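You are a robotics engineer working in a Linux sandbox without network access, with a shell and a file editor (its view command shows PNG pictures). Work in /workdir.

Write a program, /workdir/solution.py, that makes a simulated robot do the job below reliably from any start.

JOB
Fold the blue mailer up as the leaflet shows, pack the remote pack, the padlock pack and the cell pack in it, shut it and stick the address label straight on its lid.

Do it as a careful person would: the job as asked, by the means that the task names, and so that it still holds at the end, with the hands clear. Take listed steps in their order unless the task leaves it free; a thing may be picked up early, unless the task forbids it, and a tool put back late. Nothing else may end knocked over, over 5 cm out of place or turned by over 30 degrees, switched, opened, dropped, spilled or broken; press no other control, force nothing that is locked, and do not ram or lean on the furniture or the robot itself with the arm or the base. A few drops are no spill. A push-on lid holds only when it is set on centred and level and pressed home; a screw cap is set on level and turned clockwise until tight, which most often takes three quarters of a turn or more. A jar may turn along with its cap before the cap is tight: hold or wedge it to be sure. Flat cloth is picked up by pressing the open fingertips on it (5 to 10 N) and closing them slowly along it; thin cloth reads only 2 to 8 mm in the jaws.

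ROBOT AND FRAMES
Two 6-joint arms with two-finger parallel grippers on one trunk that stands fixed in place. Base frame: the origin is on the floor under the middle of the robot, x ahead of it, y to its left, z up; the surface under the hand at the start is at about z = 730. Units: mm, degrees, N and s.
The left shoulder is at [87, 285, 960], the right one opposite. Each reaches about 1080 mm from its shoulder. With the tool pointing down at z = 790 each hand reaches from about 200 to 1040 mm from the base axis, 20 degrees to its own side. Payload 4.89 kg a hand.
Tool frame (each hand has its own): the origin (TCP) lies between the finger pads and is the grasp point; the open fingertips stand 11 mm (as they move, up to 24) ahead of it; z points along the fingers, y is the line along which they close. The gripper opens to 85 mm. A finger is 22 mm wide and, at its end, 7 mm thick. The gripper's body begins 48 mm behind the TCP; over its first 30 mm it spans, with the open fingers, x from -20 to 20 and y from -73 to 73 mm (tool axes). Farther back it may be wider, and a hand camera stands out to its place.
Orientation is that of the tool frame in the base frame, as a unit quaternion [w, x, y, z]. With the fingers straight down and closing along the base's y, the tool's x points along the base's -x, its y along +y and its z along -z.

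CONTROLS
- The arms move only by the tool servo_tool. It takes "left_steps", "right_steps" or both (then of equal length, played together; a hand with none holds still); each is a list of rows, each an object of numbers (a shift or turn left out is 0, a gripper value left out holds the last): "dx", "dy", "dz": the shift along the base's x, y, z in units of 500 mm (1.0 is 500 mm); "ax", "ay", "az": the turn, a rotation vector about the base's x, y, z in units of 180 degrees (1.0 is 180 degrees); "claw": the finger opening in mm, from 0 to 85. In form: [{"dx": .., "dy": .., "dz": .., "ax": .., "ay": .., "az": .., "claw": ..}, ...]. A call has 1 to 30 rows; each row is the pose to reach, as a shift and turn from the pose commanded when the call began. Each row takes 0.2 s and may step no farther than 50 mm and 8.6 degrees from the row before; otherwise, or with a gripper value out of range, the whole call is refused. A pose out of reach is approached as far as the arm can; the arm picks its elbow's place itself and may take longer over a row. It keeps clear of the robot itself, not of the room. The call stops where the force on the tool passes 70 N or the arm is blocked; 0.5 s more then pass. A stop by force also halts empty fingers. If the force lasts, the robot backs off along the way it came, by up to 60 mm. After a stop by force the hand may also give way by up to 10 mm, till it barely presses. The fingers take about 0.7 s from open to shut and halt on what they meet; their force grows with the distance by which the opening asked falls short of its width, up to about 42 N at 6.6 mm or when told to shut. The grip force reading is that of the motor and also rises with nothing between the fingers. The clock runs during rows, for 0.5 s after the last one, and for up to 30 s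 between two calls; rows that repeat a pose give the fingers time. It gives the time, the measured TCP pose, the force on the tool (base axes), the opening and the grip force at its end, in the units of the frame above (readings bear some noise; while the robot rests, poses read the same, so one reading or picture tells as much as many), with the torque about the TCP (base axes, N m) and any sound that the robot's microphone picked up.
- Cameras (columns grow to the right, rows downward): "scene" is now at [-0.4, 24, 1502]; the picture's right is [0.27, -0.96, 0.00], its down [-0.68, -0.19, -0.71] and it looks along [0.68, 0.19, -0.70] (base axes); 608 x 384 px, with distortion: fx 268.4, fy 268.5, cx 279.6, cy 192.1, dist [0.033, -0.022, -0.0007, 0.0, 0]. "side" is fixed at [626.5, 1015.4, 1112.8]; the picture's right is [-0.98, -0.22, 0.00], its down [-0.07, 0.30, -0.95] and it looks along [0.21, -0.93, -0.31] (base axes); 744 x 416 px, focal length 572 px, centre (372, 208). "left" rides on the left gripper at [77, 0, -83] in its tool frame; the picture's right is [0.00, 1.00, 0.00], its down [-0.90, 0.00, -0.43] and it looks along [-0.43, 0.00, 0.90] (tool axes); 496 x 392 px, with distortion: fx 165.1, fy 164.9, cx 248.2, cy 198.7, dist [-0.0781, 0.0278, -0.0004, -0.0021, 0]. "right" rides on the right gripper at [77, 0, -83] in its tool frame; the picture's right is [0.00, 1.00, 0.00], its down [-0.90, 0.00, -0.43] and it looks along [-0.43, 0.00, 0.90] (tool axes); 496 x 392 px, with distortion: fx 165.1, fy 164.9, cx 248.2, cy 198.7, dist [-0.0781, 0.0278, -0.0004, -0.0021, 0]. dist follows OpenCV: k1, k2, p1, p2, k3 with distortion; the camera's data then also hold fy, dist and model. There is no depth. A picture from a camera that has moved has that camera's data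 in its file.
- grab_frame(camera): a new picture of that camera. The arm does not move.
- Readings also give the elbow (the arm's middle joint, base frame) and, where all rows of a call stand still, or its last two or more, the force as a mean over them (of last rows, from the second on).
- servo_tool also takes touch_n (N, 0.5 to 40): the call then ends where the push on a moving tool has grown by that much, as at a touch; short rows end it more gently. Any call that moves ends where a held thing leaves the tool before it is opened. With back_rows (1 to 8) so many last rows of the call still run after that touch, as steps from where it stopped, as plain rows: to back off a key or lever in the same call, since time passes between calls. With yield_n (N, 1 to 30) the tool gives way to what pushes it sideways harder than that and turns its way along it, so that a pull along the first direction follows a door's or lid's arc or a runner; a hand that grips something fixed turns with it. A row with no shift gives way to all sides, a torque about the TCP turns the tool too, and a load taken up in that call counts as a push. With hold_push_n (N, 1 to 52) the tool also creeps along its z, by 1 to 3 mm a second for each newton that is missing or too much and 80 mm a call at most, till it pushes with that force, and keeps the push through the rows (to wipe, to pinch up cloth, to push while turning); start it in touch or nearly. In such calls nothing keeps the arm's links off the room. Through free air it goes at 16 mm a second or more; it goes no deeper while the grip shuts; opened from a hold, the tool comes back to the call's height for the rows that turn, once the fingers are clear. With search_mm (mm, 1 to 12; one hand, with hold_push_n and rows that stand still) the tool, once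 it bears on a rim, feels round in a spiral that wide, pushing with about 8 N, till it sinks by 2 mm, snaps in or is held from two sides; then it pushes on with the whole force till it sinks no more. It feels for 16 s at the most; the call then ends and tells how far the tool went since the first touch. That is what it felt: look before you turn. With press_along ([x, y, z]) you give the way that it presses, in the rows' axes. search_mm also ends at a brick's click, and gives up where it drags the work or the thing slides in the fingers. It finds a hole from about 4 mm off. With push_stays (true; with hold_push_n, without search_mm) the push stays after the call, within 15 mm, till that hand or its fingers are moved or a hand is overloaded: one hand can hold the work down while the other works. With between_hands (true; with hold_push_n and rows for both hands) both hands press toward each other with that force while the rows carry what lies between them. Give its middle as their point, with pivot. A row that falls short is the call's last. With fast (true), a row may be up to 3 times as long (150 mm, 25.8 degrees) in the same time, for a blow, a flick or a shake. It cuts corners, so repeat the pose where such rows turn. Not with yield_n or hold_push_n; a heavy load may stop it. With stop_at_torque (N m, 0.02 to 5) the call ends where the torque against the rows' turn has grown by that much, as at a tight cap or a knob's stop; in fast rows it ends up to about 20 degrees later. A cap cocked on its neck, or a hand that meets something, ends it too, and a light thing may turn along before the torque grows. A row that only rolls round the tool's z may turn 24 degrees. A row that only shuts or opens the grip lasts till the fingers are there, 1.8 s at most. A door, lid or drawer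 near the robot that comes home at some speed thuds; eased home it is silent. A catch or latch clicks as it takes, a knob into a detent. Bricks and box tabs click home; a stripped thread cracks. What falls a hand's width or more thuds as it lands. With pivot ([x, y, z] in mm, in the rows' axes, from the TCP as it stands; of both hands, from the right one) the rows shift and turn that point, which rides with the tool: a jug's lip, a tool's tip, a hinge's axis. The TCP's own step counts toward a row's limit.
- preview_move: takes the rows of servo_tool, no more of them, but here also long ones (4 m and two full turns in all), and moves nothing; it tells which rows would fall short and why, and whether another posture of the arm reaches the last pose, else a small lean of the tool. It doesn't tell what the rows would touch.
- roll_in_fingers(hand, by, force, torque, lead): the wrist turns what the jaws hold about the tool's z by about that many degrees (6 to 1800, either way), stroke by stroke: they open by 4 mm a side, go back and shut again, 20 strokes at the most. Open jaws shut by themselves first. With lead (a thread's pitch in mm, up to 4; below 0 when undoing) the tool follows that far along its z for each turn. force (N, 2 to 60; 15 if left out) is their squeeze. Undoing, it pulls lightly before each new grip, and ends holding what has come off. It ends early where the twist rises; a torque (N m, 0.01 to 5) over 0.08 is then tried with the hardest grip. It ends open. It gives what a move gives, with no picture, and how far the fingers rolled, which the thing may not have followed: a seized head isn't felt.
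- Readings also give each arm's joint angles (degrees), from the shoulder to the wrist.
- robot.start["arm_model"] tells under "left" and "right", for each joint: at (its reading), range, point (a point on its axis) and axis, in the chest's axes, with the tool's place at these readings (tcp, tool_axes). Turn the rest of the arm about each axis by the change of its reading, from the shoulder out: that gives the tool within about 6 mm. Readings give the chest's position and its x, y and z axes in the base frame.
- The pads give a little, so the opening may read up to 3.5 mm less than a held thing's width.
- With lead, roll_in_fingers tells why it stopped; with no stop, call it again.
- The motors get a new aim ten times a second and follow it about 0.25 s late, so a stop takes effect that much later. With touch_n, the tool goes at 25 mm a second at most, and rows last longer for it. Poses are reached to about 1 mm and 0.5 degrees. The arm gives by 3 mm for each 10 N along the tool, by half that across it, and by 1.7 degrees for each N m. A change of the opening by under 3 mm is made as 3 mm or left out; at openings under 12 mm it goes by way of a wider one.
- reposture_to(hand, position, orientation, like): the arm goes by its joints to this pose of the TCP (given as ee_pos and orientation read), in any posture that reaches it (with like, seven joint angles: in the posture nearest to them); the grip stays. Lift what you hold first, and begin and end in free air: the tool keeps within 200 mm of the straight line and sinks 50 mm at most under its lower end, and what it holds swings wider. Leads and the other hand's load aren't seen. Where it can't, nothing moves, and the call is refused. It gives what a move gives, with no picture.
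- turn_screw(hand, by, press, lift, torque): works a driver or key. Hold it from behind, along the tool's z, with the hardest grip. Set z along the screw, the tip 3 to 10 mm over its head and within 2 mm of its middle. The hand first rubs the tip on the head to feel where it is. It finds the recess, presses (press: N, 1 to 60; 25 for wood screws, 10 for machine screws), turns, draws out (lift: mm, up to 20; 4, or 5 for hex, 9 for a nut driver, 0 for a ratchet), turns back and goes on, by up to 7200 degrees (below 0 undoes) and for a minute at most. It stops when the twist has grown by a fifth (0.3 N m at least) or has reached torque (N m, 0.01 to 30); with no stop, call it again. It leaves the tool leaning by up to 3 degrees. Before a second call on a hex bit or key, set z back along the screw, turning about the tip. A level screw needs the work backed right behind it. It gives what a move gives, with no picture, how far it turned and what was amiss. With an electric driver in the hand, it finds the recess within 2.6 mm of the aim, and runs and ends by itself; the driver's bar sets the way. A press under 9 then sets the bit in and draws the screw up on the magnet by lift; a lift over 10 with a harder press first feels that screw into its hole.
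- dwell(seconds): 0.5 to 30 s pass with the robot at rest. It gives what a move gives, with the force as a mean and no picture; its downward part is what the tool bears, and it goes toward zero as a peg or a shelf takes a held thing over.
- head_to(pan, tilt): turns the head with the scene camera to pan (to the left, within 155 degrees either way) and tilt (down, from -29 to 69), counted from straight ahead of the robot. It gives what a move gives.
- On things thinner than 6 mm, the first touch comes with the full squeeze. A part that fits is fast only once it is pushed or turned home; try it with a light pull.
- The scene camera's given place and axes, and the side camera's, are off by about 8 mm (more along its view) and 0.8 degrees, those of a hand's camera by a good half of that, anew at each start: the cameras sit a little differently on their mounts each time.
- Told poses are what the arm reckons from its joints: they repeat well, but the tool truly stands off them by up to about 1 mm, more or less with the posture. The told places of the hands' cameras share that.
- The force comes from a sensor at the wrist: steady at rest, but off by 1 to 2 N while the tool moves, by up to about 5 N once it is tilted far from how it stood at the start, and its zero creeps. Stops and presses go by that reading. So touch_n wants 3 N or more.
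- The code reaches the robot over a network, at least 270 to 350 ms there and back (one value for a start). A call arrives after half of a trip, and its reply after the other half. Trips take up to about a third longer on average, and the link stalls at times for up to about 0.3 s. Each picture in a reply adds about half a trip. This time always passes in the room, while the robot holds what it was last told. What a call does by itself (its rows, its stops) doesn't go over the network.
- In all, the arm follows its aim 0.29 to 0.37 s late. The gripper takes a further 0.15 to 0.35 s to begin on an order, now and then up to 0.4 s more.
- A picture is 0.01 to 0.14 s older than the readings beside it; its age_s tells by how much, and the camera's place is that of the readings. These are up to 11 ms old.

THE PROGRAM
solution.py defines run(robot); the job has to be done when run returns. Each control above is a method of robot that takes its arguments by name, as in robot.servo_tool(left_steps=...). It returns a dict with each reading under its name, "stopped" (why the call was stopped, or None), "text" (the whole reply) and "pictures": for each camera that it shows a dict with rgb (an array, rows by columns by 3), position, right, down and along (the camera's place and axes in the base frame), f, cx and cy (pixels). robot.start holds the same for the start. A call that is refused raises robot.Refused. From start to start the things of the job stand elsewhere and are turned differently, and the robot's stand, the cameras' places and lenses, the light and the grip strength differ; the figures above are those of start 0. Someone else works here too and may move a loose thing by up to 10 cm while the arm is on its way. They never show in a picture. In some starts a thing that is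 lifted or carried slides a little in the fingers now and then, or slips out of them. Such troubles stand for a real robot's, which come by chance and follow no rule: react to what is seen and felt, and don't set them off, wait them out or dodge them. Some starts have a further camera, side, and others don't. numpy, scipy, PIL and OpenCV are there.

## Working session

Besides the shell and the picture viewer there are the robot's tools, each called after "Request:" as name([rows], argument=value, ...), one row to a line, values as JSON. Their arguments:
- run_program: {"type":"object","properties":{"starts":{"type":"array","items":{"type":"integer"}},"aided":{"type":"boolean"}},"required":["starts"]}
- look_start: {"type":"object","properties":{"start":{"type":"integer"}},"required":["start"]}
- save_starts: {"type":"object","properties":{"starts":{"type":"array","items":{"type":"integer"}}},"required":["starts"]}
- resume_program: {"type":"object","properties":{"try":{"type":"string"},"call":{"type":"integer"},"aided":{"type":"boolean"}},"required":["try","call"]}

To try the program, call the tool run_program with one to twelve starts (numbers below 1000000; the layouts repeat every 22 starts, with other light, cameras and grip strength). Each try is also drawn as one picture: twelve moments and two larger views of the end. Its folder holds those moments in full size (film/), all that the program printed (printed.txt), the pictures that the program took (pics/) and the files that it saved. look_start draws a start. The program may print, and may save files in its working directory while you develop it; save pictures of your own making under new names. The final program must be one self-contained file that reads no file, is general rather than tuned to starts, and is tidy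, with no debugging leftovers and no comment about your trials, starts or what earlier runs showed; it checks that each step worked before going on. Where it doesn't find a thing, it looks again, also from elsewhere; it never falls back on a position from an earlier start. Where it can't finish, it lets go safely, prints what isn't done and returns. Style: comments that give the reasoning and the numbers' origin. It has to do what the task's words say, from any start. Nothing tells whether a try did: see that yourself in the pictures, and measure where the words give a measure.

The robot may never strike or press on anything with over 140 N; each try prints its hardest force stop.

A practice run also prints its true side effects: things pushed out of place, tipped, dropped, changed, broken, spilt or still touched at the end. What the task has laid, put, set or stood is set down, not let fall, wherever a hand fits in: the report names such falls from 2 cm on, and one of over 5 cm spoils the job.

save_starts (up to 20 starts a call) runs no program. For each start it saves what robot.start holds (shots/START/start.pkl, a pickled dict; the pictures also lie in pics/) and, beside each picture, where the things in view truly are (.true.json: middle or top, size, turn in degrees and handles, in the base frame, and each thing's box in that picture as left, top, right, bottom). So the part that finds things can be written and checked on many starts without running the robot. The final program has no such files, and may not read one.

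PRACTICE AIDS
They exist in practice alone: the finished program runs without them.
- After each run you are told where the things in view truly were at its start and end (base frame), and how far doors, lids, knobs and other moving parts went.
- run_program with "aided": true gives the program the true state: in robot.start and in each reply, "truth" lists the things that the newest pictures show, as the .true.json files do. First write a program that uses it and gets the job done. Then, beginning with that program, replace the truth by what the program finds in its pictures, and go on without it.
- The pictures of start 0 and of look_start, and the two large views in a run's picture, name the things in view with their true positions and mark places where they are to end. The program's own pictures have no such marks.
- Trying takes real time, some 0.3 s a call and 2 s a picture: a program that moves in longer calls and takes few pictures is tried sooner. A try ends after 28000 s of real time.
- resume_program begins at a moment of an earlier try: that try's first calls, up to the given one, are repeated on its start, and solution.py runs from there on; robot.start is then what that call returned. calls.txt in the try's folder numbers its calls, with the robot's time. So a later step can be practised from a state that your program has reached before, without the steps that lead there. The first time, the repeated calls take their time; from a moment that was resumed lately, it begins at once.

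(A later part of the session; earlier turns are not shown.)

Request:
run_program(starts=[176,171,184,185,186,187,188,189,190,191,204,205])

```text
start 176: the program ran to its end; ended at 853 s after 429 calls; force stops 0; side effects: none; picture: runs/093_start176/film.png
truly, at the start (base frame, mm): blue mailer middle [742.0, 211.0, 731.0], turned -62.0 degrees; remote pack middle [671.0, 32.0, 739.0], turned 67.0 degrees; blue mailer inside top [745.0, 213.0, 733.0], turned -62.0 degrees; padlock pack middle [775.0, -34.0, 738.0], turned 85.0 degrees; cell pack middle [976.0, 58.0, 738.0], turned -58.0 degrees; address label middle [851.0, 463.0, 806.0], turned -62.0 degrees; green lead middle [727.0, -120.0, 734.0]; blue mailer left inner wall middle [651.0, 382.0, 731.0], turned to -0.0 degrees (shut 90.0, open 0.0); blue mailer right front ear middle [722.0, 73.0, 731.0], turned to -0.0 degrees (shut 90.0, open 0.0); blue mailer left wall top middle [667.0, 352.0, 731.0], turned to -0.0 degrees (shut 90.0, open 0.0); blue mailer left front ear middle [617.0, 273.0, 731.0], turned to -0.0 degrees (shut 90.0, open 0.0); black lead middle [727.0, -225.0, 734.0]; blue mailer left outer wall middle [684.0, 322.0, 731.0], turned to -0.0 degrees (shut 90.0, open 0.0); green plug middle [828.0, -94.0, 737.0], turned -90.0 degrees; blue mailer front wall middle [669.0, 172.0, 731.0], turned to 0.0 degrees (shut 90.0, open 0.0); green plug middle [828.0, -146.0, 737.0], turned -90.0 degrees
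truly, at the end (base frame, mm): blue mailer middle [681.0, 222.0, 731.0], turned -89.0 degrees; remote pack middle [685.0, 268.0, 742.0], turned 92.0 degrees; blue mailer inside top [685.0, 222.0, 733.0], turned -89.0 degrees; padlock pack middle [685.0, 170.0, 741.0], turned 90.0 degrees; cell pack middle [686.0, 217.0, 741.0], turned -89.0 degrees; address label middle [684.0, 220.0, 794.0], turned -88.0 degrees; blue mailer left wall top middle [679.0, 312.0, 794.0], turned to 90.8 degrees (shut 90.0, open 0.0); blue mailer left front ear middle [650.0, 311.0, 762.0], turned to 89.4 degrees (shut 90.0, open 0.0); blue mailer left outer wall middle [679.0, 315.0, 763.0], turned to 89.6 degrees (shut 90.0, open 0.0); blue mailer left lid wing middle [681.0, 303.0, 769.0], turned to 90.8 degrees (shut 90.0, open 0.0); blue mailer left inner wall middle [679.0, 308.0, 764.0], turned to 88.5 degrees (shut 90.0, open 0.0); blue mailer left back ear middle [707.0, 313.0, 761.0], turned to 89.5 degrees (shut 90.0, open 0.0); white lead middle [726.0, -330.0, 734.0]; blue mailer lid middle [681.0, 222.0, 792.0], turned to 91.5 degrees (shut 90.0, open 0.0); blue mailer front wall middle [629.0, 221.0, 763.0], turned to 89.3 degrees (shut 90.0, open 0.0); blue mailer tuck flap middle [632.0, 221.0, 762.0], turned to 88.1 degrees (shut 90.0, open 0.0)
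truly, parts that move: blue mailer left inner wall turns from 90 (shut) to 0 (open) degrees: -0 at the start, -0 to 109.6 on the way, 88.5 at the end; blue mailer right front ear turns from 90 (shut) to 0 (open) degrees: -0 at the start, -0 to 172 on the way, 89.4 at the end; blue mailer left wall top turns from 90 (shut) to 0 (open) degrees: -0 at the start, -0 to 99.5 on the way, 90.8 at the end; blue mailer left front ear turns from 90 (shut) to 0 (open) degrees: -0 at the start, -0 to 172 on the way, 89.4 at the end; blue mailer left outer wall turns from 90 (shut) to 0 (open) degrees: -0 at the start, -0 to 90.4 on the way, 89.6 at the end; blue mailer front wall turns from 90 (shut) to 0 (open) degrees: 0 at the start, 0 to 95.4 on the way, 89.3 at the end; blue mailer left back ear turns from 90 (shut) to 0 (open) degrees: 0 at the start, -11.8 to 172 on the way, 89.5 at the end; blue mailer right outer wall turns from 90 (shut) to 0 (open) degrees: -0 at the start, -0 to 90.4 on the way, 89.6 at the end
The label lies 2 mm from the middle of the lid, turned by 1 degrees.
The mailer is folded, packed, shut and labelled.

start 171: the program ran to its end; ended at 891 s after 474 calls; force stops 0; side effects: none; picture: runs/093_start171/film.png
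truly, at the start (base frame, mm): blue mailer middle [799.0, 290.0, 731.0], turned -102.0 degrees; remote pack middle [695.0, 24.0, 739.0], turned 134.0 degrees; blue mailer inside top [803.0, 289.0, 733.0], turned -102.0 degrees; padlock pack middle [886.0, 45.0, 738.0], turned -35.0 degrees; cell pack middle [1047.0, 106.0, 738.0], turned 151.0 degrees; address label middle [915.0, 544.0, 806.0], turned -92.0 degrees; blue mailer left front ear middle [742.0, 417.0, 731.0], turned to -0.0 degrees (shut 90.0, open 0.0); blue mailer front wall middle [718.0, 307.0, 731.0], turned to 0.0 degrees (shut 90.0, open 0.0); blue mailer left outer wall middle [825.0, 412.0, 731.0], turned to -0.0 degrees (shut 90.0, open 0.0); blue mailer left wall top middle [832.0, 446.0, 731.0], turned to -0.0 degrees (shut 90.0, open 0.0); blue mailer left inner wall middle [839.0, 480.0, 731.0], turned to -0.0 degrees (shut 90.0, open 0.0); green lead middle [777.0, -70.0, 734.0]; black lead middle [777.0, -175.0, 734.0]; blue mailer right front ear middle [696.0, 197.0, 731.0], turned to -0.0 degrees (shut 90.0, open 0.0); blue mailer right inner wall middle [758.0, 101.0, 731.0], turned to -0.0 degrees (shut 90.0, open 0.0); blue mailer left back ear middle [902.0, 383.0, 731.0], turned to 0.0 degrees (shut 90.0, open 0.0)
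truly, at the end (base frame, mm): blue mailer middle [719.0, 216.0, 731.0], turned -90.0 degrees; remote pack middle [725.0, 264.0, 742.0], turned 90.0 degrees; blue mailer inside top [723.0, 216.0, 733.0], turned -90.0 degrees; padlock pack middle [724.0, 167.0, 741.0], turned -90.0 degrees; cell pack middle [724.0, 210.0, 741.0], turned 89.0 degrees; address label middle [724.0, 215.0, 794.0], turned -90.0 degrees; blue mailer left wall top middle [719.0, 306.0, 794.0], turned to 93.7 degrees (shut 90.0, open 0.0); blue mailer left front ear middle [690.0, 306.0, 762.0], turned to 89.4 degrees (shut 90.0, open 0.0); blue mailer left outer wall middle [719.0, 309.0, 763.0], turned to 89.6 degrees (shut 90.0, open 0.0); blue mailer left lid wing middle [721.0, 296.0, 769.0], turned to 93.6 degrees (shut 90.0, open 0.0); blue mailer left inner wall middle [719.0, 302.0, 763.0], turned to 85.6 degrees (shut 90.0, open 0.0); blue mailer left back ear middle [748.0, 306.0, 761.0], turned to 89.5 degrees (shut 90.0, open 0.0); blue mailer lid middle [720.0, 216.0, 792.0], turned to 91.5 degrees (shut 90.0, open 0.0); blue mailer front wall middle [667.0, 216.0, 763.0], turned to 89.3 degrees (shut 90.0, open 0.0); blue mailer tuck flap middle [670.0, 216.0, 762.0], turned to 88.1 degrees (shut 90.0, open 0.0); white lead middle [776.0, -280.0, 734.0]
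truly, parts that move: blue mailer left front ear turns from 90 (shut) to 0 (open) degrees: -0 at the start, -0 to 172 on the way, 89.4 at the end; blue mailer front wall turns from 90 (shut) to 0 (open) degrees: 0 at the start, 0 to 94.6 on the way, 89.3 at the end; blue mailer left outer wall turns from 90 (shut) to 0 (open) degrees: -0 at the start, -0 to 90.4 on the way, 89.6 at the end; blue mailer left wall top turns from 90 (shut) to 0 (open) degrees: -0 at the start, -0 to 99.4 on the way, 93.7 at the end; blue mailer left inner wall turns from 90 (shut) to 0 (open) degrees: -0 at the start, -0 to 109.4 on the way, 85.6 at the end; blue mailer right front ear turns from 90 (shut) to 0 (open) degrees: -0 at the start, -0 to 172 on the way, 89.4 at the end; blue mailer right inner wall turns from 90 (shut) to 0 (open) degrees: -0 at the start, -0 to 109.4 on the way, 89 at the end; blue mailer left back ear turns from 90 (shut) to 0 (open) degrees: 0 at the start, -12.3 to 172 on the way, 89.5 at the end
The label lies 1 mm from the middle of the lid, turned by 1 degrees.
The mailer is folded, packed, shut and labelled.

start 184: the program ran to its end; ended at 851 s after 423 calls; force stops 0; side effects: none; picture: runs/093_start184/film.png
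truly, at the start (base frame, mm): blue mailer middle [745.0, 193.0, 731.0], turned -78.0 degrees; remote pack middle [668.0, -13.0, 739.0], turned -169.0 degrees; blue mailer inside top [749.0, 193.0, 733.0], turned -78.0 degrees; padlock pack middle [923.0, -51.0, 738.0], turned -127.0 degrees; cell pack middle [787.0, -80.0, 738.0], turned 26.0 degrees; address label middle [851.0, 433.0, 806.0], turned -94.0 degrees; blue mailer left inner wall middle [706.0, 382.0, 731.0], turned to -0.0 degrees (shut 90.0, open 0.0); blue mailer left wall top middle [713.0, 349.0, 731.0], turned to -0.0 degrees (shut 90.0, open 0.0); blue mailer left outer wall middle [720.0, 315.0, 731.0], turned to -0.0 degrees (shut 90.0, open 0.0); green lead middle [727.0, -170.0, 734.0]; blue mailer left front ear middle [643.0, 286.0, 731.0], turned to -0.0 degrees (shut 90.0, open 0.0); blue mailer left back ear middle [802.0, 319.0, 731.0], turned to 0.0 degrees (shut 90.0, open 0.0); black lead middle [726.0, -275.0, 734.0]; label feeder middle [912.0, 428.0, 767.0], turned -94.0 degrees; green plug middle [828.0, -196.0, 737.0], turned -90.0 degrees; green plug middle [828.0, -144.0, 737.0], turned -90.0 degrees
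truly, at the end (base frame, mm): blue mailer middle [691.0, 217.0, 731.0], turned -89.0 degrees; remote pack middle [697.0, 264.0, 742.0], turned -90.0 degrees; blue mailer inside top [695.0, 217.0, 733.0], turned -89.0 degrees; padlock pack middle [697.0, 167.0, 741.0], turned -89.0 degrees; cell pack middle [696.0, 213.0, 741.0], turned 91.0 degrees; address label middle [694.0, 217.0, 794.0], turned -89.0 degrees; blue mailer left wall top middle [689.0, 307.0, 794.0], turned to 90.8 degrees (shut 90.0, open 0.0); blue mailer left front ear middle [660.0, 307.0, 762.0], turned to 89.4 degrees (shut 90.0, open 0.0); blue mailer left outer wall middle [689.0, 311.0, 763.0], turned to 89.6 degrees (shut 90.0, open 0.0); blue mailer left lid wing middle [691.0, 298.0, 769.0], turned to 92.6 degrees (shut 90.0, open 0.0); blue mailer left inner wall middle [689.0, 304.0, 764.0], turned to 88.5 degrees (shut 90.0, open 0.0); blue mailer left back ear middle [718.0, 308.0, 761.0], turned to 89.5 degrees (shut 90.0, open 0.0); white lead middle [726.0, -380.0, 734.0]; blue mailer lid middle [691.0, 217.0, 792.0], turned to 91.5 degrees (shut 90.0, open 0.0); black lead middle [726.0, -275.0, 734.0]; blue mailer front wall middle [639.0, 217.0, 763.0], turned to 89.2 degrees (shut 90.0, open 0.0)
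truly, parts that move: blue mailer left inner wall turns from 90 (shut) to 0 (open) degrees: -0 at the start, -0 to 109.2 on the way, 88.5 at the end; blue mailer left wall top turns from 90 (shut) to 0 (open) degrees: -0 at the start, -0 to 98.9 on the way, 90.8 at the end; blue mailer left outer wall turns from 90 (shut) to 0 (open) degrees: -0 at the start, -0 to 90.4 on the way, 89.6 at the end; blue mailer left front ear turns from 90 (shut) to 0 (open) degrees: -0 at the start, -0 to 171.8 on the way, 89.4 at the end; blue mailer left back ear turns from 90 (shut) to 0 (open) degrees: 0 at the start, -11.7 to 172 on the way, 89.5 at the end; blue mailer back wall turns from 90 (shut) to 0 (open) degrees: -0 at the start, -0 to 148.3 on the way, 91.2 at the end; blue mailer right back ear turns from 90 (shut) to 0 (open) degrees: 0 at the start, -27.8 to 171.8 on the way, 89.5 at the end; blue mailer right outer wall turns from 90 (shut) to 0 (open) degrees: -0 at the start, -1.5 to 90.4 on the way, 89.6 at the end
The label lies 1 mm from the middle of the lid, turned by 1 degrees.
The mailer is folded, packed, shut and labelled.

start 185: the program ran to its end; ended at 943 s after 486 calls; force stops 0; side effects: none; picture: runs/093_start185/film.png
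truly, at the start (base frame, mm): blue mailer middle [778.0, 244.0, 731.0], turned -82.0 degrees; remote pack middle [716.0, -25.0, 739.0], turned 165.0 degrees; blue mailer inside top [782.0, 245.0, 733.0], turned -82.0 degrees; padlock pack middle [904.0, 3.0, 738.0], turned 1.0 degrees; cell pack middle [974.0, -17.0, 738.0], turned 75.0 degrees; address label middle [873.0, 482.0, 806.0], turned -89.0 degrees; blue mailer left front ear middle [682.0, 345.0, 731.0], turned to -0.0 degrees (shut 90.0, open 0.0); green lead middle [777.0, -120.0, 734.0]; blue mailer front wall middle [696.0, 233.0, 731.0], turned to 0.0 degrees (shut 90.0, open 0.0); black lead middle [777.0, -225.0, 734.0]; blue mailer left outer wall middle [761.0, 368.0, 731.0], turned to -0.0 degrees (shut 90.0, open 0.0); blue mailer left wall top middle [757.0, 403.0, 731.0], turned to -0.0 degrees (shut 90.0, open 0.0); blue mailer left inner wall middle [752.0, 436.0, 731.0], turned to -0.0 degrees (shut 90.0, open 0.0); blue mailer right front ear middle [712.0, 122.0, 731.0], turned to -0.0 degrees (shut 90.0, open 0.0); white lead middle [776.0, -330.0, 734.0]; blue mailer right inner wall middle [803.0, 52.0, 731.0], turned to -0.0 degrees (shut 90.0, open 0.0)
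truly, at the end (base frame, mm): blue mailer middle [723.0, 222.0, 731.0], turned -89.0 degrees; remote pack middle [725.0, 268.0, 742.0], turned 92.0 degrees; blue mailer inside top [727.0, 222.0, 733.0], turned -89.0 degrees; padlock pack middle [728.0, 172.0, 741.0], turned -89.0 degrees; cell pack middle [727.0, 218.0, 741.0], turned 92.0 degrees; address label middle [727.0, 223.0, 794.0], turned -88.0 degrees; blue mailer left wall top middle [721.0, 312.0, 794.0], turned to 91.4 degrees (shut 90.0, open 0.0); blue mailer left front ear middle [692.0, 312.0, 762.0], turned to 89.4 degrees (shut 90.0, open 0.0); blue mailer left outer wall middle [721.0, 315.0, 763.0], turned to 89.6 degrees (shut 90.0, open 0.0); blue mailer left lid wing middle [723.0, 303.0, 769.0], turned to 92.3 degrees (shut 90.0, open 0.0); blue mailer left inner wall middle [721.0, 308.0, 764.0], turned to 88.0 degrees (shut 90.0, open 0.0); blue mailer left back ear middle [749.0, 312.0, 761.0], turned to 89.5 degrees (shut 90.0, open 0.0); blue mailer lid middle [723.0, 222.0, 792.0], turned to 91.5 degrees (shut 90.0, open 0.0); white lead middle [776.0, -330.0, 734.0]; blue mailer front wall middle [671.0, 221.0, 763.0], turned to 89.2 degrees (shut 90.0, open 0.0); blue mailer tuck flap middle [674.0, 221.0, 762.0], turned to 88.1 degrees (shut 90.0, open 0.0)
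truly, parts that move: blue mailer left front ear turns from 90 (shut) to 0 (open) degrees: -0 at the start, -0 to 172 on the way, 89.4 at the end; blue mailer front wall turns from 90 (shut) to 0 (open) degrees: 0 at the start, 0 to 95.5 on the way, 89.2 at the end; blue mailer left outer wall turns from 90 (shut) to 0 (open) degrees: -0 at the start, -0 to 90.4 on the way, 89.6 at the end; blue mailer left wall top turns from 90 (shut) to 0 (open) degrees: -0 at the start, -0 to 99.3 on the way, 91.4 at the end; blue mailer left inner wall turns from 90 (shut) to 0 (open) degrees: -0 at the start, -0 to 109.5 on the way, 88 at the end; blue mailer right front ear turns from 90 (shut) to 0 (open) degrees: -0 at the start, -0 to 172 on the way, 89.4 at the end; blue mailer right inner wall turns from 90 (shut) to 0 (open) degrees: -0 at the start, -0 to 109.4 on the way, 87.6 at the end; blue mailer back wall turns from 90 (shut) to 0 (open) degrees: -0 at the start, -0 to 148.7 on the way, 91.2 at the end
The label lies 1 mm from the middle of the lid, turned by 1 degrees.
The mailer is folded, packed, shut and labelled.

start 186: the program ran to its end; ended at 889 s after 459 calls; force stops 0; side effects: none; picture: runs/093_start186/film.png
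truly, at the start (base frame, mm): blue mailer middle [697.0, 234.0, 731.0], turned -107.0 degrees; remote pack middle [682.0, -34.0, 739.0], turned 48.0 degrees; blue mailer inside top [701.0, 233.0, 733.0], turned -107.0 degrees; padlock pack middle [900.0, 20.0, 738.0], turned 167.0 degrees; cell pack middle [1001.0, -31.0, 738.0], turned 122.0 degrees; address label middle [835.0, 485.0, 806.0], turned -87.0 degrees; blue mailer left front ear middle [651.0, 365.0, 731.0], turned to -0.0 degrees (shut 90.0, open 0.0); blue mailer left outer wall middle [733.0, 354.0, 731.0], turned to -0.0 degrees (shut 90.0, open 0.0); blue mailer left wall top middle [742.0, 388.0, 731.0], turned to -0.0 degrees (shut 90.0, open 0.0); blue mailer left inner wall middle [752.0, 420.0, 731.0], turned to -0.0 degrees (shut 90.0, open 0.0); blue mailer front wall middle [618.0, 258.0, 731.0], turned to -0.0 degrees (shut 90.0, open 0.0); blue mailer left back ear middle [807.0, 319.0, 731.0], turned to 0.0 degrees (shut 90.0, open 0.0); blue mailer right inner wall middle [642.0, 49.0, 731.0], turned to -0.0 degrees (shut 90.0, open 0.0); green lead middle [727.0, -120.0, 734.0]; blue mailer right wall top middle [651.0, 81.0, 731.0], turned to -0.0 degrees (shut 90.0, open 0.0); blue mailer back wall middle [777.0, 211.0, 731.0], turned to -0.0 degrees (shut 90.0, open 0.0)
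truly, at the end (base frame, mm): blue mailer middle [687.0, 219.0, 731.0], turned -91.0 degrees; remote pack middle [695.0, 267.0, 742.0], turned 89.0 degrees; blue mailer inside top [691.0, 219.0, 733.0], turned -91.0 degrees; padlock pack middle [694.0, 169.0, 741.0], turned -91.0 degrees; cell pack middle [695.0, 213.0, 741.0], turned 90.0 degrees; address label middle [691.0, 220.0, 794.0], turned -91.0 degrees; blue mailer left wall top middle [689.0, 310.0, 794.0], turned to 94.2 degrees (shut 90.0, open 0.0); blue mailer left front ear middle [659.0, 310.0, 762.0], turned to 89.4 degrees (shut 90.0, open 0.0); blue mailer left outer wall middle [689.0, 313.0, 763.0], turned to 89.6 degrees (shut 90.0, open 0.0); blue mailer left lid wing middle [690.0, 300.0, 769.0], turned to 92.4 degrees (shut 90.0, open 0.0); blue mailer left inner wall middle [689.0, 306.0, 763.0], turned to 85.1 degrees (shut 90.0, open 0.0); blue mailer left back ear middle [717.0, 309.0, 761.0], turned to 89.5 degrees (shut 90.0, open 0.0); white lead middle [726.0, -330.0, 734.0]; blue mailer lid middle [688.0, 219.0, 792.0], turned to 91.5 degrees (shut 90.0, open 0.0); blue mailer front wall middle [635.0, 220.0, 763.0], turned to 89.3 degrees (shut 90.0, open 0.0); blue mailer tuck flap middle [638.0, 220.0, 762.0], turned to 88.1 degrees (shut 90.0, open 0.0)
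truly, parts that move: blue mailer left front ear turns from 90 (shut) to 0 (open) degrees: -0 at the start, -0 to 172 on the way, 89.4 at the end; blue mailer left outer wall turns from 90 (shut) to 0 (open) degrees: -0 at the start, -0 to 90.4 on the way, 89.6 at the end; blue mailer left wall top turns from 90 (shut) to 0 (open) degrees: -0 at the start, -0 to 99.4 on the way, 94.2 at the end; blue mailer left inner wall turns from 90 (shut) to 0 (open) degrees: -0 at the start, -0 to 99.3 on the way, 85.1 at the end; blue mailer front wall turns from 90 (shut) to 0 (open) degrees: -0 at the start, -0 to 95.6 on the way, 89.3 at the end; blue mailer left back ear turns from 90 (shut) to 0 (open) degrees: 0 at the start, -13.7 to 172 on the way, 89.5 at the end; blue mailer right inner wall turns from 90 (shut) to 0 (open) degrees: -0 at the start, -0 to 109.5 on the way, 87.9 at the end; blue mailer right wall top turns from 90 (shut) to 0 (open) degrees: -0 at the start, -0 to 99.1 on the way, 91.5 at the end
The label lies 1 mm from the middle of the lid, turned by -0 degrees.
The mailer is folded, packed, shut and labelled.

start 187: the program ran to its end; ended at 956 s after 493 calls; force stops 0; side effects: none; picture: runs/093_start187/film.png
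truly, at the start (base frame, mm): blue mailer middle [698.0, 237.0, 731.0], turned -77.0 degrees; remote pack middle [667.0, -30.0, 739.0], turned -154.0 degrees; blue mailer inside top [702.0, 238.0, 733.0], turned -77.0 degrees; padlock pack middle [791.0, -17.0, 738.0], turned 23.0 degrees; cell pack middle [919.0, 64.0, 738.0], turned 59.0 degrees; address label middle [901.0, 533.0, 806.0], turned -105.0 degrees; blue mailer left front ear middle [594.0, 329.0, 731.0], turned to -0.0 degrees (shut 90.0, open 0.0); blue mailer left inner wall middle [656.0, 426.0, 731.0], turned to -0.0 degrees (shut 90.0, open 0.0); blue mailer left wall top middle [664.0, 393.0, 731.0], turned to -0.0 degrees (shut 90.0, open 0.0); green lead middle [727.0, -120.0, 734.0]; blue mailer left outer wall middle [671.0, 359.0, 731.0], turned to -0.0 degrees (shut 90.0, open 0.0); blue mailer right front ear middle [643.0, 110.0, 731.0], turned to -0.0 degrees (shut 90.0, open 0.0); blue mailer right inner wall middle [740.0, 48.0, 731.0], turned to -0.0 degrees (shut 90.0, open 0.0); blue mailer front wall middle [618.0, 219.0, 731.0], turned to -0.0 degrees (shut 90.0, open 0.0); blue mailer right wall top middle [733.0, 81.0, 731.0], turned to -0.0 degrees (shut 90.0, open 0.0); black lead middle [727.0, -225.0, 734.0]
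truly, at the end (base frame, mm): blue mailer middle [687.0, 217.0, 731.0], turned -89.0 degrees; remote pack middle [694.0, 265.0, 742.0], turned -89.0 degrees; blue mailer inside top [691.0, 217.0, 733.0], turned -89.0 degrees; padlock pack middle [694.0, 167.0, 741.0], turned 91.0 degrees; cell pack middle [693.0, 211.0, 741.0], turned 92.0 degrees; address label middle [690.0, 217.0, 794.0], turned -89.0 degrees; blue mailer left wall top middle [685.0, 307.0, 794.0], turned to 94.7 degrees (shut 90.0, open 0.0); blue mailer left front ear middle [656.0, 307.0, 762.0], turned to 89.4 degrees (shut 90.0, open 0.0); blue mailer left outer wall middle [685.0, 311.0, 763.0], turned to 89.6 degrees (shut 90.0, open 0.0); blue mailer left lid wing middle [687.0, 297.0, 769.0], turned to 94.1 degrees (shut 90.0, open 0.0); blue mailer left inner wall middle [685.0, 303.0, 763.0], turned to 84.7 degrees (shut 90.0, open 0.0); blue mailer left back ear middle [713.0, 308.0, 761.0], turned to 89.5 degrees (shut 90.0, open 0.0); white lead middle [726.0, -330.0, 734.0]; blue mailer lid middle [687.0, 217.0, 792.0], turned to 91.5 degrees (shut 90.0, open 0.0); blue mailer front wall middle [635.0, 216.0, 763.0], turned to 89.3 degrees (shut 90.0, open 0.0); blue mailer tuck flap middle [638.0, 216.0, 762.0], turned to 88.1 degrees (shut 90.0, open 0.0)
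truly, parts that move: blue mailer left front ear turns from 90 (shut) to 0 (open) degrees: -0 at the start, -0 to 172 on the way, 89.4 at the end; blue mailer left inner wall turns from 90 (shut) to 0 (open) degrees: -0 at the start, -0 to 109.8 on the way, 84.7 at the end; blue mailer left wall top turns from 90 (shut) to 0 (open) degrees: -0 at the start, -0 to 99.4 on the way, 94.7 at the end; blue mailer left outer wall turns from 90 (shut) to 0 (open) degrees: -0 at the start, -0 to 90.4 on the way, 89.6 at the end; blue mailer right front ear turns from 90 (shut) to 0 (open) degrees: -0 at the start, -0 to 172 on the way, 89.4 at the end; blue mailer right inner wall turns from 90 (shut) to 0 (open) degrees: -0 at the start, -0 to 109.6 on the way, 89.2 at the end; blue mailer front wall turns from 90 (shut) to 0 (open) degrees: -0 at the start, -0 to 94.7 on the way, 89.3 at the end; blue mailer right wall top turns from 90 (shut) to 0 (open) degrees: -0 at the start, -0 to 98.4 on the way, 90.1 at the end
Could not clear the work place: the cell pack is not in the right hand.
The label lies 1 mm from the middle of the lid, turned by -0 degrees.
The mailer is folded, packed, shut and labelled.

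start 188: the program ran to its end; ended at 888 s after 469 calls; force stops 0; side effects: none; picture: runs/093_start188/film.png
truly, at the start (base frame, mm): blue mailer middle [761.0, 234.0, 731.0], turned -74.0 degrees; remote pack middle [730.0, -49.0, 739.0], turned -88.0 degrees; blue mailer inside top [764.0, 235.0, 733.0], turned -74.0 degrees; padlock pack middle [848.0, -30.0, 738.0], turned 26.0 degrees; cell pack middle [994.0, 86.0, 738.0], turned 52.0 degrees; address label middle [922.0, 485.0, 806.0], turned -66.0 degrees; blue mailer left inner wall middle [709.0, 421.0, 731.0], turned to -0.0 degrees (shut 90.0, open 0.0); blue mailer left wall top middle [718.0, 388.0, 731.0], turned to -0.0 degrees (shut 90.0, open 0.0); blue mailer left outer wall middle [727.0, 355.0, 731.0], turned to -0.0 degrees (shut 90.0, open 0.0); blue mailer left front ear middle [652.0, 321.0, 731.0], turned to -0.0 degrees (shut 90.0, open 0.0); blue mailer left back ear middle [809.0, 365.0, 731.0], turned to 0.0 degrees (shut 90.0, open 0.0); green lead middle [777.0, -120.0, 734.0]; black lead middle [777.0, -225.0, 734.0]; blue mailer left lid wing middle [891.0, 380.0, 731.0], turned to 0.0 degrees (shut 90.0, open 0.0); blue mailer front wall middle [681.0, 212.0, 731.0], turned to 0.0 degrees (shut 90.0, open 0.0); blue mailer back wall middle [841.0, 257.0, 731.0], turned to -0.0 degrees (shut 90.0, open 0.0)
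truly, at the end (base frame, mm): blue mailer middle [727.0, 221.0, 731.0], turned -90.0 degrees; remote pack middle [734.0, 268.0, 742.0], turned -90.0 degrees; blue mailer inside top [731.0, 221.0, 733.0], turned -90.0 degrees; padlock pack middle [733.0, 172.0, 741.0], turned 89.0 degrees; cell pack middle [733.0, 216.0, 741.0], turned 90.0 degrees; address label middle [730.0, 221.0, 794.0], turned -89.0 degrees; blue mailer left wall top middle [727.0, 311.0, 794.0], turned to 92.6 degrees (shut 90.0, open 0.0); blue mailer left front ear middle [698.0, 311.0, 762.0], turned to 89.4 degrees (shut 90.0, open 0.0); blue mailer left outer wall middle [727.0, 315.0, 763.0], turned to 89.6 degrees (shut 90.0, open 0.0); blue mailer left lid wing middle [729.0, 302.0, 769.0], turned to 92.9 degrees (shut 90.0, open 0.0); blue mailer left inner wall middle [727.0, 307.0, 764.0], turned to 86.8 degrees (shut 90.0, open 0.0); blue mailer left back ear middle [756.0, 311.0, 761.0], turned to 89.5 degrees (shut 90.0, open 0.0); blue mailer lid middle [727.0, 221.0, 792.0], turned to 91.5 degrees (shut 90.0, open 0.0); white lead middle [776.0, -330.0, 734.0]; blue mailer front wall middle [675.0, 221.0, 763.0], turned to 89.3 degrees (shut 90.0, open 0.0); blue mailer tuck flap middle [678.0, 221.0, 762.0], turned to 88.1 degrees (shut 90.0, open 0.0)
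truly, parts that move: blue mailer left inner wall turns from 90 (shut) to 0 (open) degrees: -0 at the start, -0 to 105.6 on the way, 86.8 at the end; blue mailer left wall top turns from 90 (shut) to 0 (open) degrees: -0 at the start, -0 to 99.4 on the way, 92.6 at the end; blue mailer left outer wall turns from 90 (shut) to 0 (open) degrees: -0 at the start, -0 to 90.4 on the way, 89.6 at the end; blue mailer left front ear turns from 90 (shut) to 0 (open) degrees: -0 at the start, -0 to 172 on the way, 89.4 at the end; blue mailer left back ear turns from 90 (shut) to 0 (open) degrees: 0 at the start, -12.9 to 172 on the way, 89.5 at the end; blue mailer left lid wing turns from 90 (shut) to 0 (open) degrees: 0 at the start, 0 to 161.6 on the way, 92.9 at the end; blue mailer front wall turns from 90 (shut) to 0 (open) degrees: 0 at the start, 0 to 96.2 on the way, 89.3 at the end; blue mailer back wall turns from 90 (shut) to 0 (open) degrees: -0 at the start, -0 to 148.9 on the way, 91.1 at the end
The label lies 2 mm from the middle of the lid, turned by 1 degrees.
The mailer is folded, packed, shut and labelled.

start 189: the program ran to its end; ended at 988 s after 494 calls; force stops 0; side effects: none; picture: runs/093_start189/film.png
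truly, at the start (base frame, mm): blue mailer middle [765.0, 232.0, 731.0], turned -81.0 degrees; remote pack middle [977.0, -37.0, 739.0], turned 136.0 degrees; blue mailer inside top [769.0, 232.0, 733.0], turned -81.0 degrees; padlock pack middle [867.0, -7.0, 738.0], turned -96.0 degrees; cell pack middle [695.0, -70.0, 738.0], turned 22.0 degrees; address label middle [854.0, 461.0, 806.0], turned -84.0 degrees; blue mailer left inner wall middle [734.0, 423.0, 731.0], turned to -0.0 degrees (shut 90.0, open 0.0); blue mailer left wall top middle [739.0, 389.0, 731.0], turned to -0.0 degrees (shut 90.0, open 0.0); blue mailer left front ear middle [666.0, 329.0, 731.0], turned to -0.0 degrees (shut 90.0, open 0.0); blue mailer left outer wall middle [745.0, 355.0, 731.0], turned to -0.0 degrees (shut 90.0, open 0.0); green lead middle [727.0, -170.0, 734.0]; blue mailer left back ear middle [827.0, 356.0, 731.0], turned to 0.0 degrees (shut 90.0, open 0.0); green plug middle [828.0, -144.0, 737.0], turned -90.0 degrees; blue mailer right inner wall middle [797.0, 40.0, 731.0], turned to -0.0 degrees (shut 90.0, open 0.0); blue mailer right front ear middle [704.0, 107.0, 731.0], turned to -0.0 degrees (shut 90.0, open 0.0); green plug middle [828.0, -196.0, 737.0], turned -90.0 degrees
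truly, at the end (base frame, mm): blue mailer middle [689.0, 216.0, 731.0], turned -91.0 degrees; remote pack middle [699.0, 264.0, 742.0], turned -92.0 degrees; blue mailer inside top [693.0, 216.0, 733.0], turned -91.0 degrees; padlock pack middle [697.0, 165.0, 741.0], turned -90.0 degrees; cell pack middle [696.0, 210.0, 741.0], turned 88.0 degrees; address label middle [692.0, 216.0, 794.0], turned -91.0 degrees; blue mailer left wall top middle [691.0, 306.0, 794.0], turned to 90.5 degrees (shut 90.0, open 0.0); blue mailer left front ear middle [662.0, 307.0, 762.0], turned to 89.4 degrees (shut 90.0, open 0.0); blue mailer left outer wall middle [691.0, 310.0, 763.0], turned to 89.6 degrees (shut 90.0, open 0.0); blue mailer left lid wing middle [692.0, 296.0, 769.0], turned to 94.1 degrees (shut 90.0, open 0.0); blue mailer left inner wall middle [691.0, 303.0, 764.0], turned to 88.8 degrees (shut 90.0, open 0.0); white lead middle [726.0, -380.0, 734.0]; blue mailer left back ear middle [719.0, 306.0, 761.0], turned to 89.5 degrees (shut 90.0, open 0.0); blue mailer lid middle [690.0, 216.0, 792.0], turned to 91.5 degrees (shut 90.0, open 0.0); black lead middle [726.0, -275.0, 734.0]; blue mailer front wall middle [638.0, 217.0, 763.0], turned to 89.3 degrees (shut 90.0, open 0.0)
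truly, parts that move: blue mailer left inner wall turns from 90 (shut) to 0 (open) degrees: -0 at the start, -0 to 109.2 on the way, 88.8 at the end; blue mailer left wall top turns from 90 (shut) to 0 (open) degrees: -0 at the start, -0 to 99.4 on the way, 90.5 at the end; blue mailer left front ear turns from 90 (shut) to 0 (open) degrees: -0 at the start, -0 to 171 on the way, 89.4 at the end; blue mailer left outer wall turns from 90 (shut) to 0 (open) degrees: -0 at the start, -0 to 90.4 on the way, 89.6 at the end; blue mailer left back ear turns from 90 (shut) to 0 (open) degrees: 0 at the start, -13.4 to 172 on the way, 89.5 at the end; blue mailer right inner wall turns from 90 (shut) to 0 (open) degrees: -0 at the start, -0 to 99.8 on the way, 87.3 at the end; blue mailer right front ear turns from 90 (shut) to 0 (open) degrees: -0 at the start, -0 to 172 on the way, 89.4 at the end; blue mailer front wall turns from 90 (shut) to 0 (open) degrees: 0 at the start, 0 to 95.7 on the way, 89.3 at the end
Could not clear the work place: a pose was out of reach.
Could not clear the work place: something slipped out of the right hand.
The label lies 1 mm from the middle of the lid, turned by 0 degrees.
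The mailer is folded, packed, shut and labelled.

start 190: the program ran to its end; ended at 924 s after 470 calls; force stops 0; side effects: none; picture: runs/093_start190/film.png
truly, at the start (base frame, mm): blue mailer middle [731.0, 232.0, 731.0], turned -80.0 degrees; remote pack middle [713.0, -38.0, 739.0], turned -44.0 degrees; blue mailer inside top [735.0, 233.0, 733.0], turned -80.0 degrees; padlock pack middle [932.0, -4.0, 738.0], turned 21.0 degrees; cell pack middle [912.0, 75.0, 738.0], turned -178.0 degrees; address label middle [846.0, 529.0, 806.0], turned -96.0 degrees; blue mailer left front ear middle [631.0, 329.0, 732.0], turned to -0.0 degrees (shut 90.0, open 0.0); green lead middle [727.0, -120.0, 734.0]; blue mailer left inner wall middle [697.0, 423.0, 732.0], turned to -0.0 degrees (shut 90.0, open 0.0); blue mailer left wall top middle [703.0, 390.0, 732.0], turned to -0.0 degrees (shut 90.0, open 0.0); blue mailer left outer wall middle [709.0, 355.0, 731.0], turned to -0.0 degrees (shut 90.0, open 0.0); blue mailer front wall middle [649.0, 218.0, 732.0], turned to -0.0 degrees (shut 90.0, open 0.0); black lead middle [727.0, -225.0, 734.0]; blue mailer right front ear middle [670.0, 107.0, 732.0], turned to 0.0 degrees (shut 90.0, open 0.0); blue mailer right inner wall middle [765.0, 42.0, 731.0], turned to -0.0 degrees (shut 90.0, open 0.0); green plug middle [828.0, -94.0, 737.0], turned -90.0 degrees
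truly, at the end (base frame, mm): blue mailer middle [689.0, 216.0, 731.0], turned -90.0 degrees; remote pack middle [697.0, 263.0, 742.0], turned -91.0 degrees; blue mailer inside top [693.0, 216.0, 733.0], turned -90.0 degrees; padlock pack middle [697.0, 167.0, 741.0], turned 91.0 degrees; cell pack middle [695.0, 211.0, 741.0], turned 90.0 degrees; address label middle [692.0, 216.0, 794.0], turned -89.0 degrees; blue mailer left wall top middle [689.0, 306.0, 794.0], turned to 93.4 degrees (shut 90.0, open 0.0); blue mailer left front ear middle [660.0, 306.0, 762.0], turned to 89.4 degrees (shut 90.0, open 0.0); blue mailer left outer wall middle [689.0, 309.0, 763.0], turned to 89.6 degrees (shut 90.0, open 0.0); blue mailer left lid wing middle [691.0, 297.0, 769.0], turned to 93.3 degrees (shut 90.0, open 0.0); blue mailer left inner wall middle [689.0, 302.0, 763.0], turned to 85.9 degrees (shut 90.0, open 0.0); blue mailer left back ear middle [718.0, 306.0, 761.0], turned to 89.5 degrees (shut 90.0, open 0.0); white lead middle [726.0, -330.0, 734.0]; blue mailer lid middle [689.0, 216.0, 792.0], turned to 91.5 degrees (shut 90.0, open 0.0); blue mailer front wall middle [637.0, 216.0, 763.0], turned to 89.3 degrees (shut 90.0, open 0.0); blue mailer tuck flap middle [640.0, 216.0, 762.0], turned to 88.1 degrees (shut 90.0, open 0.0)
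truly, parts that move: blue mailer left front ear turns from 90 (shut) to 0 (open) degrees: -0 at the start, -0 to 171.2 on the way, 89.4 at the end; blue mailer left inner wall turns from 90 (shut) to 0 (open) degrees: -0 at the start, -0 to 102.3 on the way, 85.9 at the end; blue mailer left wall top turns from 90 (shut) to 0 (open) degrees: -0 at the start, -0 to 99.4 on the way, 93.4 at the end; blue mailer left outer wall turns from 90 (shut) to 0 (open) degrees: -0 at the start, -0 to 90.4 on the way, 89.6 at the end; blue mailer front wall turns from 90 (shut) to 0 (open) degrees: -0 at the start, -0 to 96.1 on the way, 89.3 at the end; blue mailer right front ear turns from 90 (shut) to 0 (open) degrees: 0 at the start, 0 to 172 on the way, 89.4 at the end; blue mailer right inner wall turns from 90 (shut) to 0 (open) degrees: -0 at the start, -0 to 109.6 on the way, 90.5 at the end; blue mailer left back ear turns from 90 (shut) to 0 (open) degrees: 0 at the start, -12.2 to 172 on the way, 89.5 at the end
The label lies 2 mm from the middle of the lid, turned by 1 degrees.
The mailer is folded, packed, shut and labelled.

start 191: the program ran to its end; ended at 943 s after 495 calls; force stops 0; side effects: none; picture: runs/093_start191/film.png
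truly, at the start (base frame, mm): blue mailer middle [774.0, 244.0, 731.0], turned -84.0 degrees; remote pack middle [752.0, -38.0, 739.0], turned -81.0 degrees; blue mailer inside top [778.0, 245.0, 733.0], turned -84.0 degrees; padlock pack middle [1009.0, 105.0, 738.0], turned -144.0 degrees; cell pack middle [924.0, 28.0, 738.0], turned -158.0 degrees; address label middle [871.0, 520.0, 806.0], turned -85.0 degrees; green lead middle [777.0, -120.0, 734.0]; blue mailer left front ear middle [681.0, 347.0, 731.0], turned to -0.0 degrees (shut 90.0, open 0.0); black lead middle [777.0, -225.0, 734.0]; blue mailer left inner wall middle [753.0, 437.0, 731.0], turned to -0.0 degrees (shut 90.0, open 0.0); blue mailer left wall top middle [757.0, 403.0, 731.0], turned to -0.0 degrees (shut 90.0, open 0.0); blue mailer left outer wall middle [761.0, 369.0, 731.0], turned to -0.0 degrees (shut 90.0, open 0.0); blue mailer front wall middle [692.0, 235.0, 731.0], turned to 0.0 degrees (shut 90.0, open 0.0); white lead middle [776.0, -330.0, 734.0]; green plug middle [878.0, -146.0, 737.0], turned -90.0 degrees; green plug middle [878.0, -94.0, 737.0], turned -90.0 degrees
truly, at the end (base frame, mm): blue mailer middle [723.0, 216.0, 731.0], turned -90.0 degrees; remote pack middle [729.0, 265.0, 742.0], turned -90.0 degrees; blue mailer inside top [727.0, 216.0, 733.0], turned -90.0 degrees; padlock pack middle [729.0, 168.0, 741.0], turned -90.0 degrees; cell pack middle [728.0, 212.0, 741.0], turned 90.0 degrees; address label middle [725.0, 216.0, 794.0], turned -90.0 degrees; blue mailer left wall top middle [723.0, 306.0, 794.0], turned to 92.1 degrees (shut 90.0, open 0.0); blue mailer left front ear middle [694.0, 306.0, 762.0], turned to 89.4 degrees (shut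 90.0, open 0.0); blue mailer left outer wall middle [723.0, 309.0, 763.0], turned to 89.6 degrees (shut 90.0, open 0.0); blue mailer left lid wing middle [725.0, 297.0, 769.0], turned to 91.8 degrees (shut 90.0, open 0.0); blue mailer left inner wall middle [723.0, 302.0, 764.0], turned to 87.3 degrees (shut 90.0, open 0.0); blue mailer left back ear middle [751.0, 306.0, 761.0], turned to 89.5 degrees (shut 90.0, open 0.0); white lead middle [776.0, -330.0, 734.0]; blue mailer lid middle [723.0, 216.0, 792.0], turned to 91.5 degrees (shut 90.0, open 0.0); blue mailer front wall middle [671.0, 216.0, 763.0], turned to 89.3 degrees (shut 90.0, open 0.0); blue mailer tuck flap middle [674.0, 216.0, 762.0], turned to 88.1 degrees (shut 90.0, open 0.0)
truly, parts that move: blue mailer left front ear turns from 90 (shut) to 0 (open) degrees: -0 at the start, -0 to 172 on the way, 89.4 at the end; blue mailer left inner wall turns from 90 (shut) to 0 (open) degrees: -0 at the start, -0 to 109.3 on the way, 87.3 at the end; blue mailer left wall top turns from 90 (shut) to 0 (open) degrees: -0 at the start, -0 to 99.4 on the way, 92.1 at the end; blue mailer left outer wall turns from 90 (shut) to 0 (open) degrees: -0 at the start, -0 to 90.4 on the way, 89.6 at the end; blue mailer front wall turns from 90 (shut) to 0 (open) degrees: 0 at the start, 0 to 96.3 on the way, 89.3 at the end; blue mailer back wall turns from 90 (shut) to 0 (open) degrees: -0 at the start, -0 to 149.1 on the way, 91.1 at the end; blue mailer right back ear turns from 90 (shut) to 0 (open) degrees: 0 at the start, -30.6 to 172 on the way, 89.5 at the end; blue mailer right outer wall turns from 90 (shut) to 0 (open) degrees: -0 at the start, -0.1 to 90.4 on the way, 89.6 at the end
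The label lies 3 mm from the middle of the lid, turned by 1 degrees.
The mailer is folded, packed, shut and labelled.

start 204: the program ran to its end; ended at 913 s after 448 calls; force stops 0; side effects: none; picture: runs/093_start204/film.png
truly, at the start (base frame, mm): blue mailer middle [719.0, 258.0, 731.0], turned -72.0 degrees; remote pack middle [674.0, -10.0, 739.0], turned 82.0 degrees; blue mailer inside top [722.0, 259.0, 733.0], turned -72.0 degrees; padlock pack middle [832.0, -5.0, 738.0], turned 17.0 degrees; cell pack middle [907.0, 72.0, 738.0], turned -165.0 degrees; address label middle [929.0, 530.0, 806.0], turned -122.0 degrees; green lead middle [727.0, -120.0, 734.0]; black lead middle [727.0, -225.0, 734.0]; blue mailer left front ear middle [606.0, 340.0, 731.0], turned to -0.0 degrees (shut 90.0, open 0.0); green plug middle [828.0, -94.0, 737.0], turned -90.0 degrees; green plug middle [828.0, -146.0, 737.0], turned -90.0 degrees; blue mailer left inner wall middle [659.0, 443.0, 731.0], turned to -0.0 degrees (shut 90.0, open 0.0); black plug middle [818.0, -199.0, 737.0], turned -90.0 degrees; blue mailer left wall top middle [670.0, 410.0, 731.0], turned to -0.0 degrees (shut 90.0, open 0.0); blue mailer left outer wall middle [680.0, 377.0, 731.0], turned to -0.0 degrees (shut 90.0, open 0.0); black plug middle [818.0, -251.0, 737.0], turned -90.0 degrees
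truly, at the end (base frame, mm): blue mailer middle [689.0, 221.0, 731.0], turned -90.0 degrees; remote pack middle [693.0, 269.0, 742.0], turned 90.0 degrees; blue mailer inside top [693.0, 221.0, 733.0], turned -90.0 degrees; padlock pack middle [695.0, 171.0, 741.0], turned 91.0 degrees; cell pack middle [694.0, 217.0, 741.0], turned 90.0 degrees; address label middle [694.0, 221.0, 794.0], turned -89.0 degrees; blue mailer left wall top middle [689.0, 311.0, 794.0], turned to 94.6 degrees (shut 90.0, open 0.0); blue mailer left front ear middle [660.0, 311.0, 762.0], turned to 89.4 degrees (shut 90.0, open 0.0); blue mailer left outer wall middle [689.0, 314.0, 763.0], turned to 89.6 degrees (shut 90.0, open 0.0); blue mailer left lid wing middle [691.0, 301.0, 769.0], turned to 94.3 degrees (shut 90.0, open 0.0); blue mailer left inner wall middle [689.0, 307.0, 763.0], turned to 84.7 degrees (shut 90.0, open 0.0); blue mailer left back ear middle [717.0, 311.0, 761.0], turned to 89.5 degrees (shut 90.0, open 0.0); white lead middle [726.0, -330.0, 734.0]; blue mailer lid middle [690.0, 221.0, 792.0], turned to 91.5 degrees (shut 90.0, open 0.0); blue mailer front wall middle [637.0, 221.0, 763.0], turned to 89.3 degrees (shut 90.0, open 0.0); blue mailer tuck flap middle [640.0, 221.0, 762.0], turned to 88.1 degrees (shut 90.0, open 0.0)
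truly, parts that move: blue mailer left front ear turns from 90 (shut) to 0 (open) degrees: -0 at the start, -0 to 172 on the way, 89.4 at the end; blue mailer left inner wall turns from 90 (shut) to 0 (open) degrees: -0 at the start, -0 to 109.6 on the way, 84.7 at the end; blue mailer left wall top turns from 90 (shut) to 0 (open) degrees: -0 at the start, -0 to 99.3 on the way, 94.6 at the end; blue mailer left outer wall turns from 90 (shut) to 0 (open) degrees: -0 at the start, -0 to 90.4 on the way, 89.6 at the end; blue mailer front wall turns from 90 (shut) to 0 (open) degrees: 0 at the start, 0 to 96.2 on the way, 89.3 at the end; blue mailer back wall turns from 90 (shut) to 0 (open) degrees: -0 at the start, -0 to 149 on the way, 91.1 at the end; blue mailer right back ear turns from 90 (shut) to 0 (open) degrees: 0 at the start, -30 to 172 on the way, 89.5 at the end; blue mailer right outer wall turns from 90 (shut) to 0 (open) degrees: -0 at the start, -0 to 90.4 on the way, 89.6 at the end
The label lies 1 mm from the middle of the lid, turned by 1 degrees.
The mailer is folded, packed, shut and labelled.

start 205: the program ran to its end; ended at 874 s after 447 calls; force stops 0; side effects: none; picture: runs/093_start205/film.png
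truly, at the start (base frame, mm): blue mailer middle [721.0, 291.0, 731.0], turned -92.0 degrees; remote pack middle [668.0, -15.0, 739.0], turned -164.0 degrees; blue mailer inside top [725.0, 291.0, 733.0], turned -92.0 degrees; padlock pack middle [784.0, -17.0, 738.0], turned 52.0 degrees; cell pack middle [911.0, 76.0, 738.0], turned -170.0 degrees; address label middle [931.0, 506.0, 806.0], turned -110.0 degrees; blue mailer left front ear middle [643.0, 407.0, 731.0], turned to -0.0 degrees (shut 90.0, open 0.0); blue mailer front wall middle [638.0, 294.0, 731.0], turned to 0.0 degrees (shut 90.0, open 0.0); blue mailer left outer wall middle [725.0, 416.0, 731.0], turned to -0.0 degrees (shut 90.0, open 0.0); blue mailer right front ear middle [635.0, 182.0, 731.0], turned to -0.0 degrees (shut 90.0, open 0.0); blue mailer left wall top middle [727.0, 451.0, 731.0], turned to -0.0 degrees (shut 90.0, open 0.0); green lead middle [727.0, -120.0, 734.0]; blue mailer left inner wall middle [728.0, 484.0, 731.0], turned to -0.0 degrees (shut 90.0, open 0.0); black lead middle [727.0, -225.0, 734.0]; green plug middle [828.0, -94.0, 737.0], turned -90.0 degrees; blue mailer right outer wall middle [716.0, 166.0, 731.0], turned to -0.0 degrees (shut 90.0, open 0.0)
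truly, at the end (base frame, mm): blue mailer middle [689.0, 217.0, 731.0], turned -91.0 degrees; remote pack middle [698.0, 263.0, 742.0], turned -91.0 degrees; blue mailer inside top [693.0, 217.0, 733.0], turned -91.0 degrees; padlock pack middle [697.0, 167.0, 741.0], turned 90.0 degrees; cell pack middle [697.0, 211.0, 741.0], turned 89.0 degrees; address label middle [692.0, 216.0, 794.0], turned -90.0 degrees; blue mailer left wall top middle [690.0, 307.0, 794.0], turned to 92.0 degrees (shut 90.0, open 0.0); blue mailer left front ear middle [661.0, 307.0, 762.0], turned to 89.4 degrees (shut 90.0, open 0.0); blue mailer left outer wall middle [690.0, 310.0, 763.0], turned to 89.6 degrees (shut 90.0, open 0.0); blue mailer left lid wing middle [692.0, 297.0, 769.0], turned to 94.6 degrees (shut 90.0, open 0.0); blue mailer left inner wall middle [690.0, 303.0, 764.0], turned to 87.4 degrees (shut 90.0, open 0.0); blue mailer left back ear middle [719.0, 306.0, 761.0], turned to 89.5 degrees (shut 90.0, open 0.0); white lead middle [726.0, -330.0, 734.0]; blue mailer lid middle [689.0, 217.0, 792.0], turned to 91.5 degrees (shut 90.0, open 0.0); blue mailer front wall middle [637.0, 217.0, 763.0], turned to 89.3 degrees (shut 90.0, open 0.0); blue mailer tuck flap middle [640.0, 217.0, 762.0], turned to 88.1 degrees (shut 90.0, open 0.0)
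truly, parts that move: blue mailer left front ear turns from 90 (shut) to 0 (open) degrees: -0 at the start, -0 to 171.2 on the way, 89.4 at the end; blue mailer front wall turns from 90 (shut) to 0 (open) degrees: 0 at the start, 0 to 96.4 on the way, 89.3 at the end; blue mailer left outer wall turns from 90 (shut) to 0 (open) degrees: -0 at the start, -0 to 90.4 on the way, 89.6 at the end; blue mailer right front ear turns from 90 (shut) to 0 (open) degrees: -0 at the start, -0 to 172 on the way, 89.4 at the end; blue mailer left wall top turns from 90 (shut) to 0 (open) degrees: -0 at the start, -0 to 99.3 on the way, 92 at the end; blue mailer left inner wall turns from 90 (shut) to 0 (open) degrees: -0 at the start, -0 to 109.2 on the way, 87.4 at the end; blue mailer right outer wall turns from 90 (shut) to 0 (open) degrees: -0 at the start, -0.8 to 90.4 on the way, 89.6 at the end; blue mailer back wall turns from 90 (shut) to 0 (open) degrees: -0 at the start, -0 to 148.5 on the way, 91.1 at the end
The label lies 1 mm from the middle of the lid, turned by 0 degrees.
The mailer is folded, packed, shut and labelled.
```

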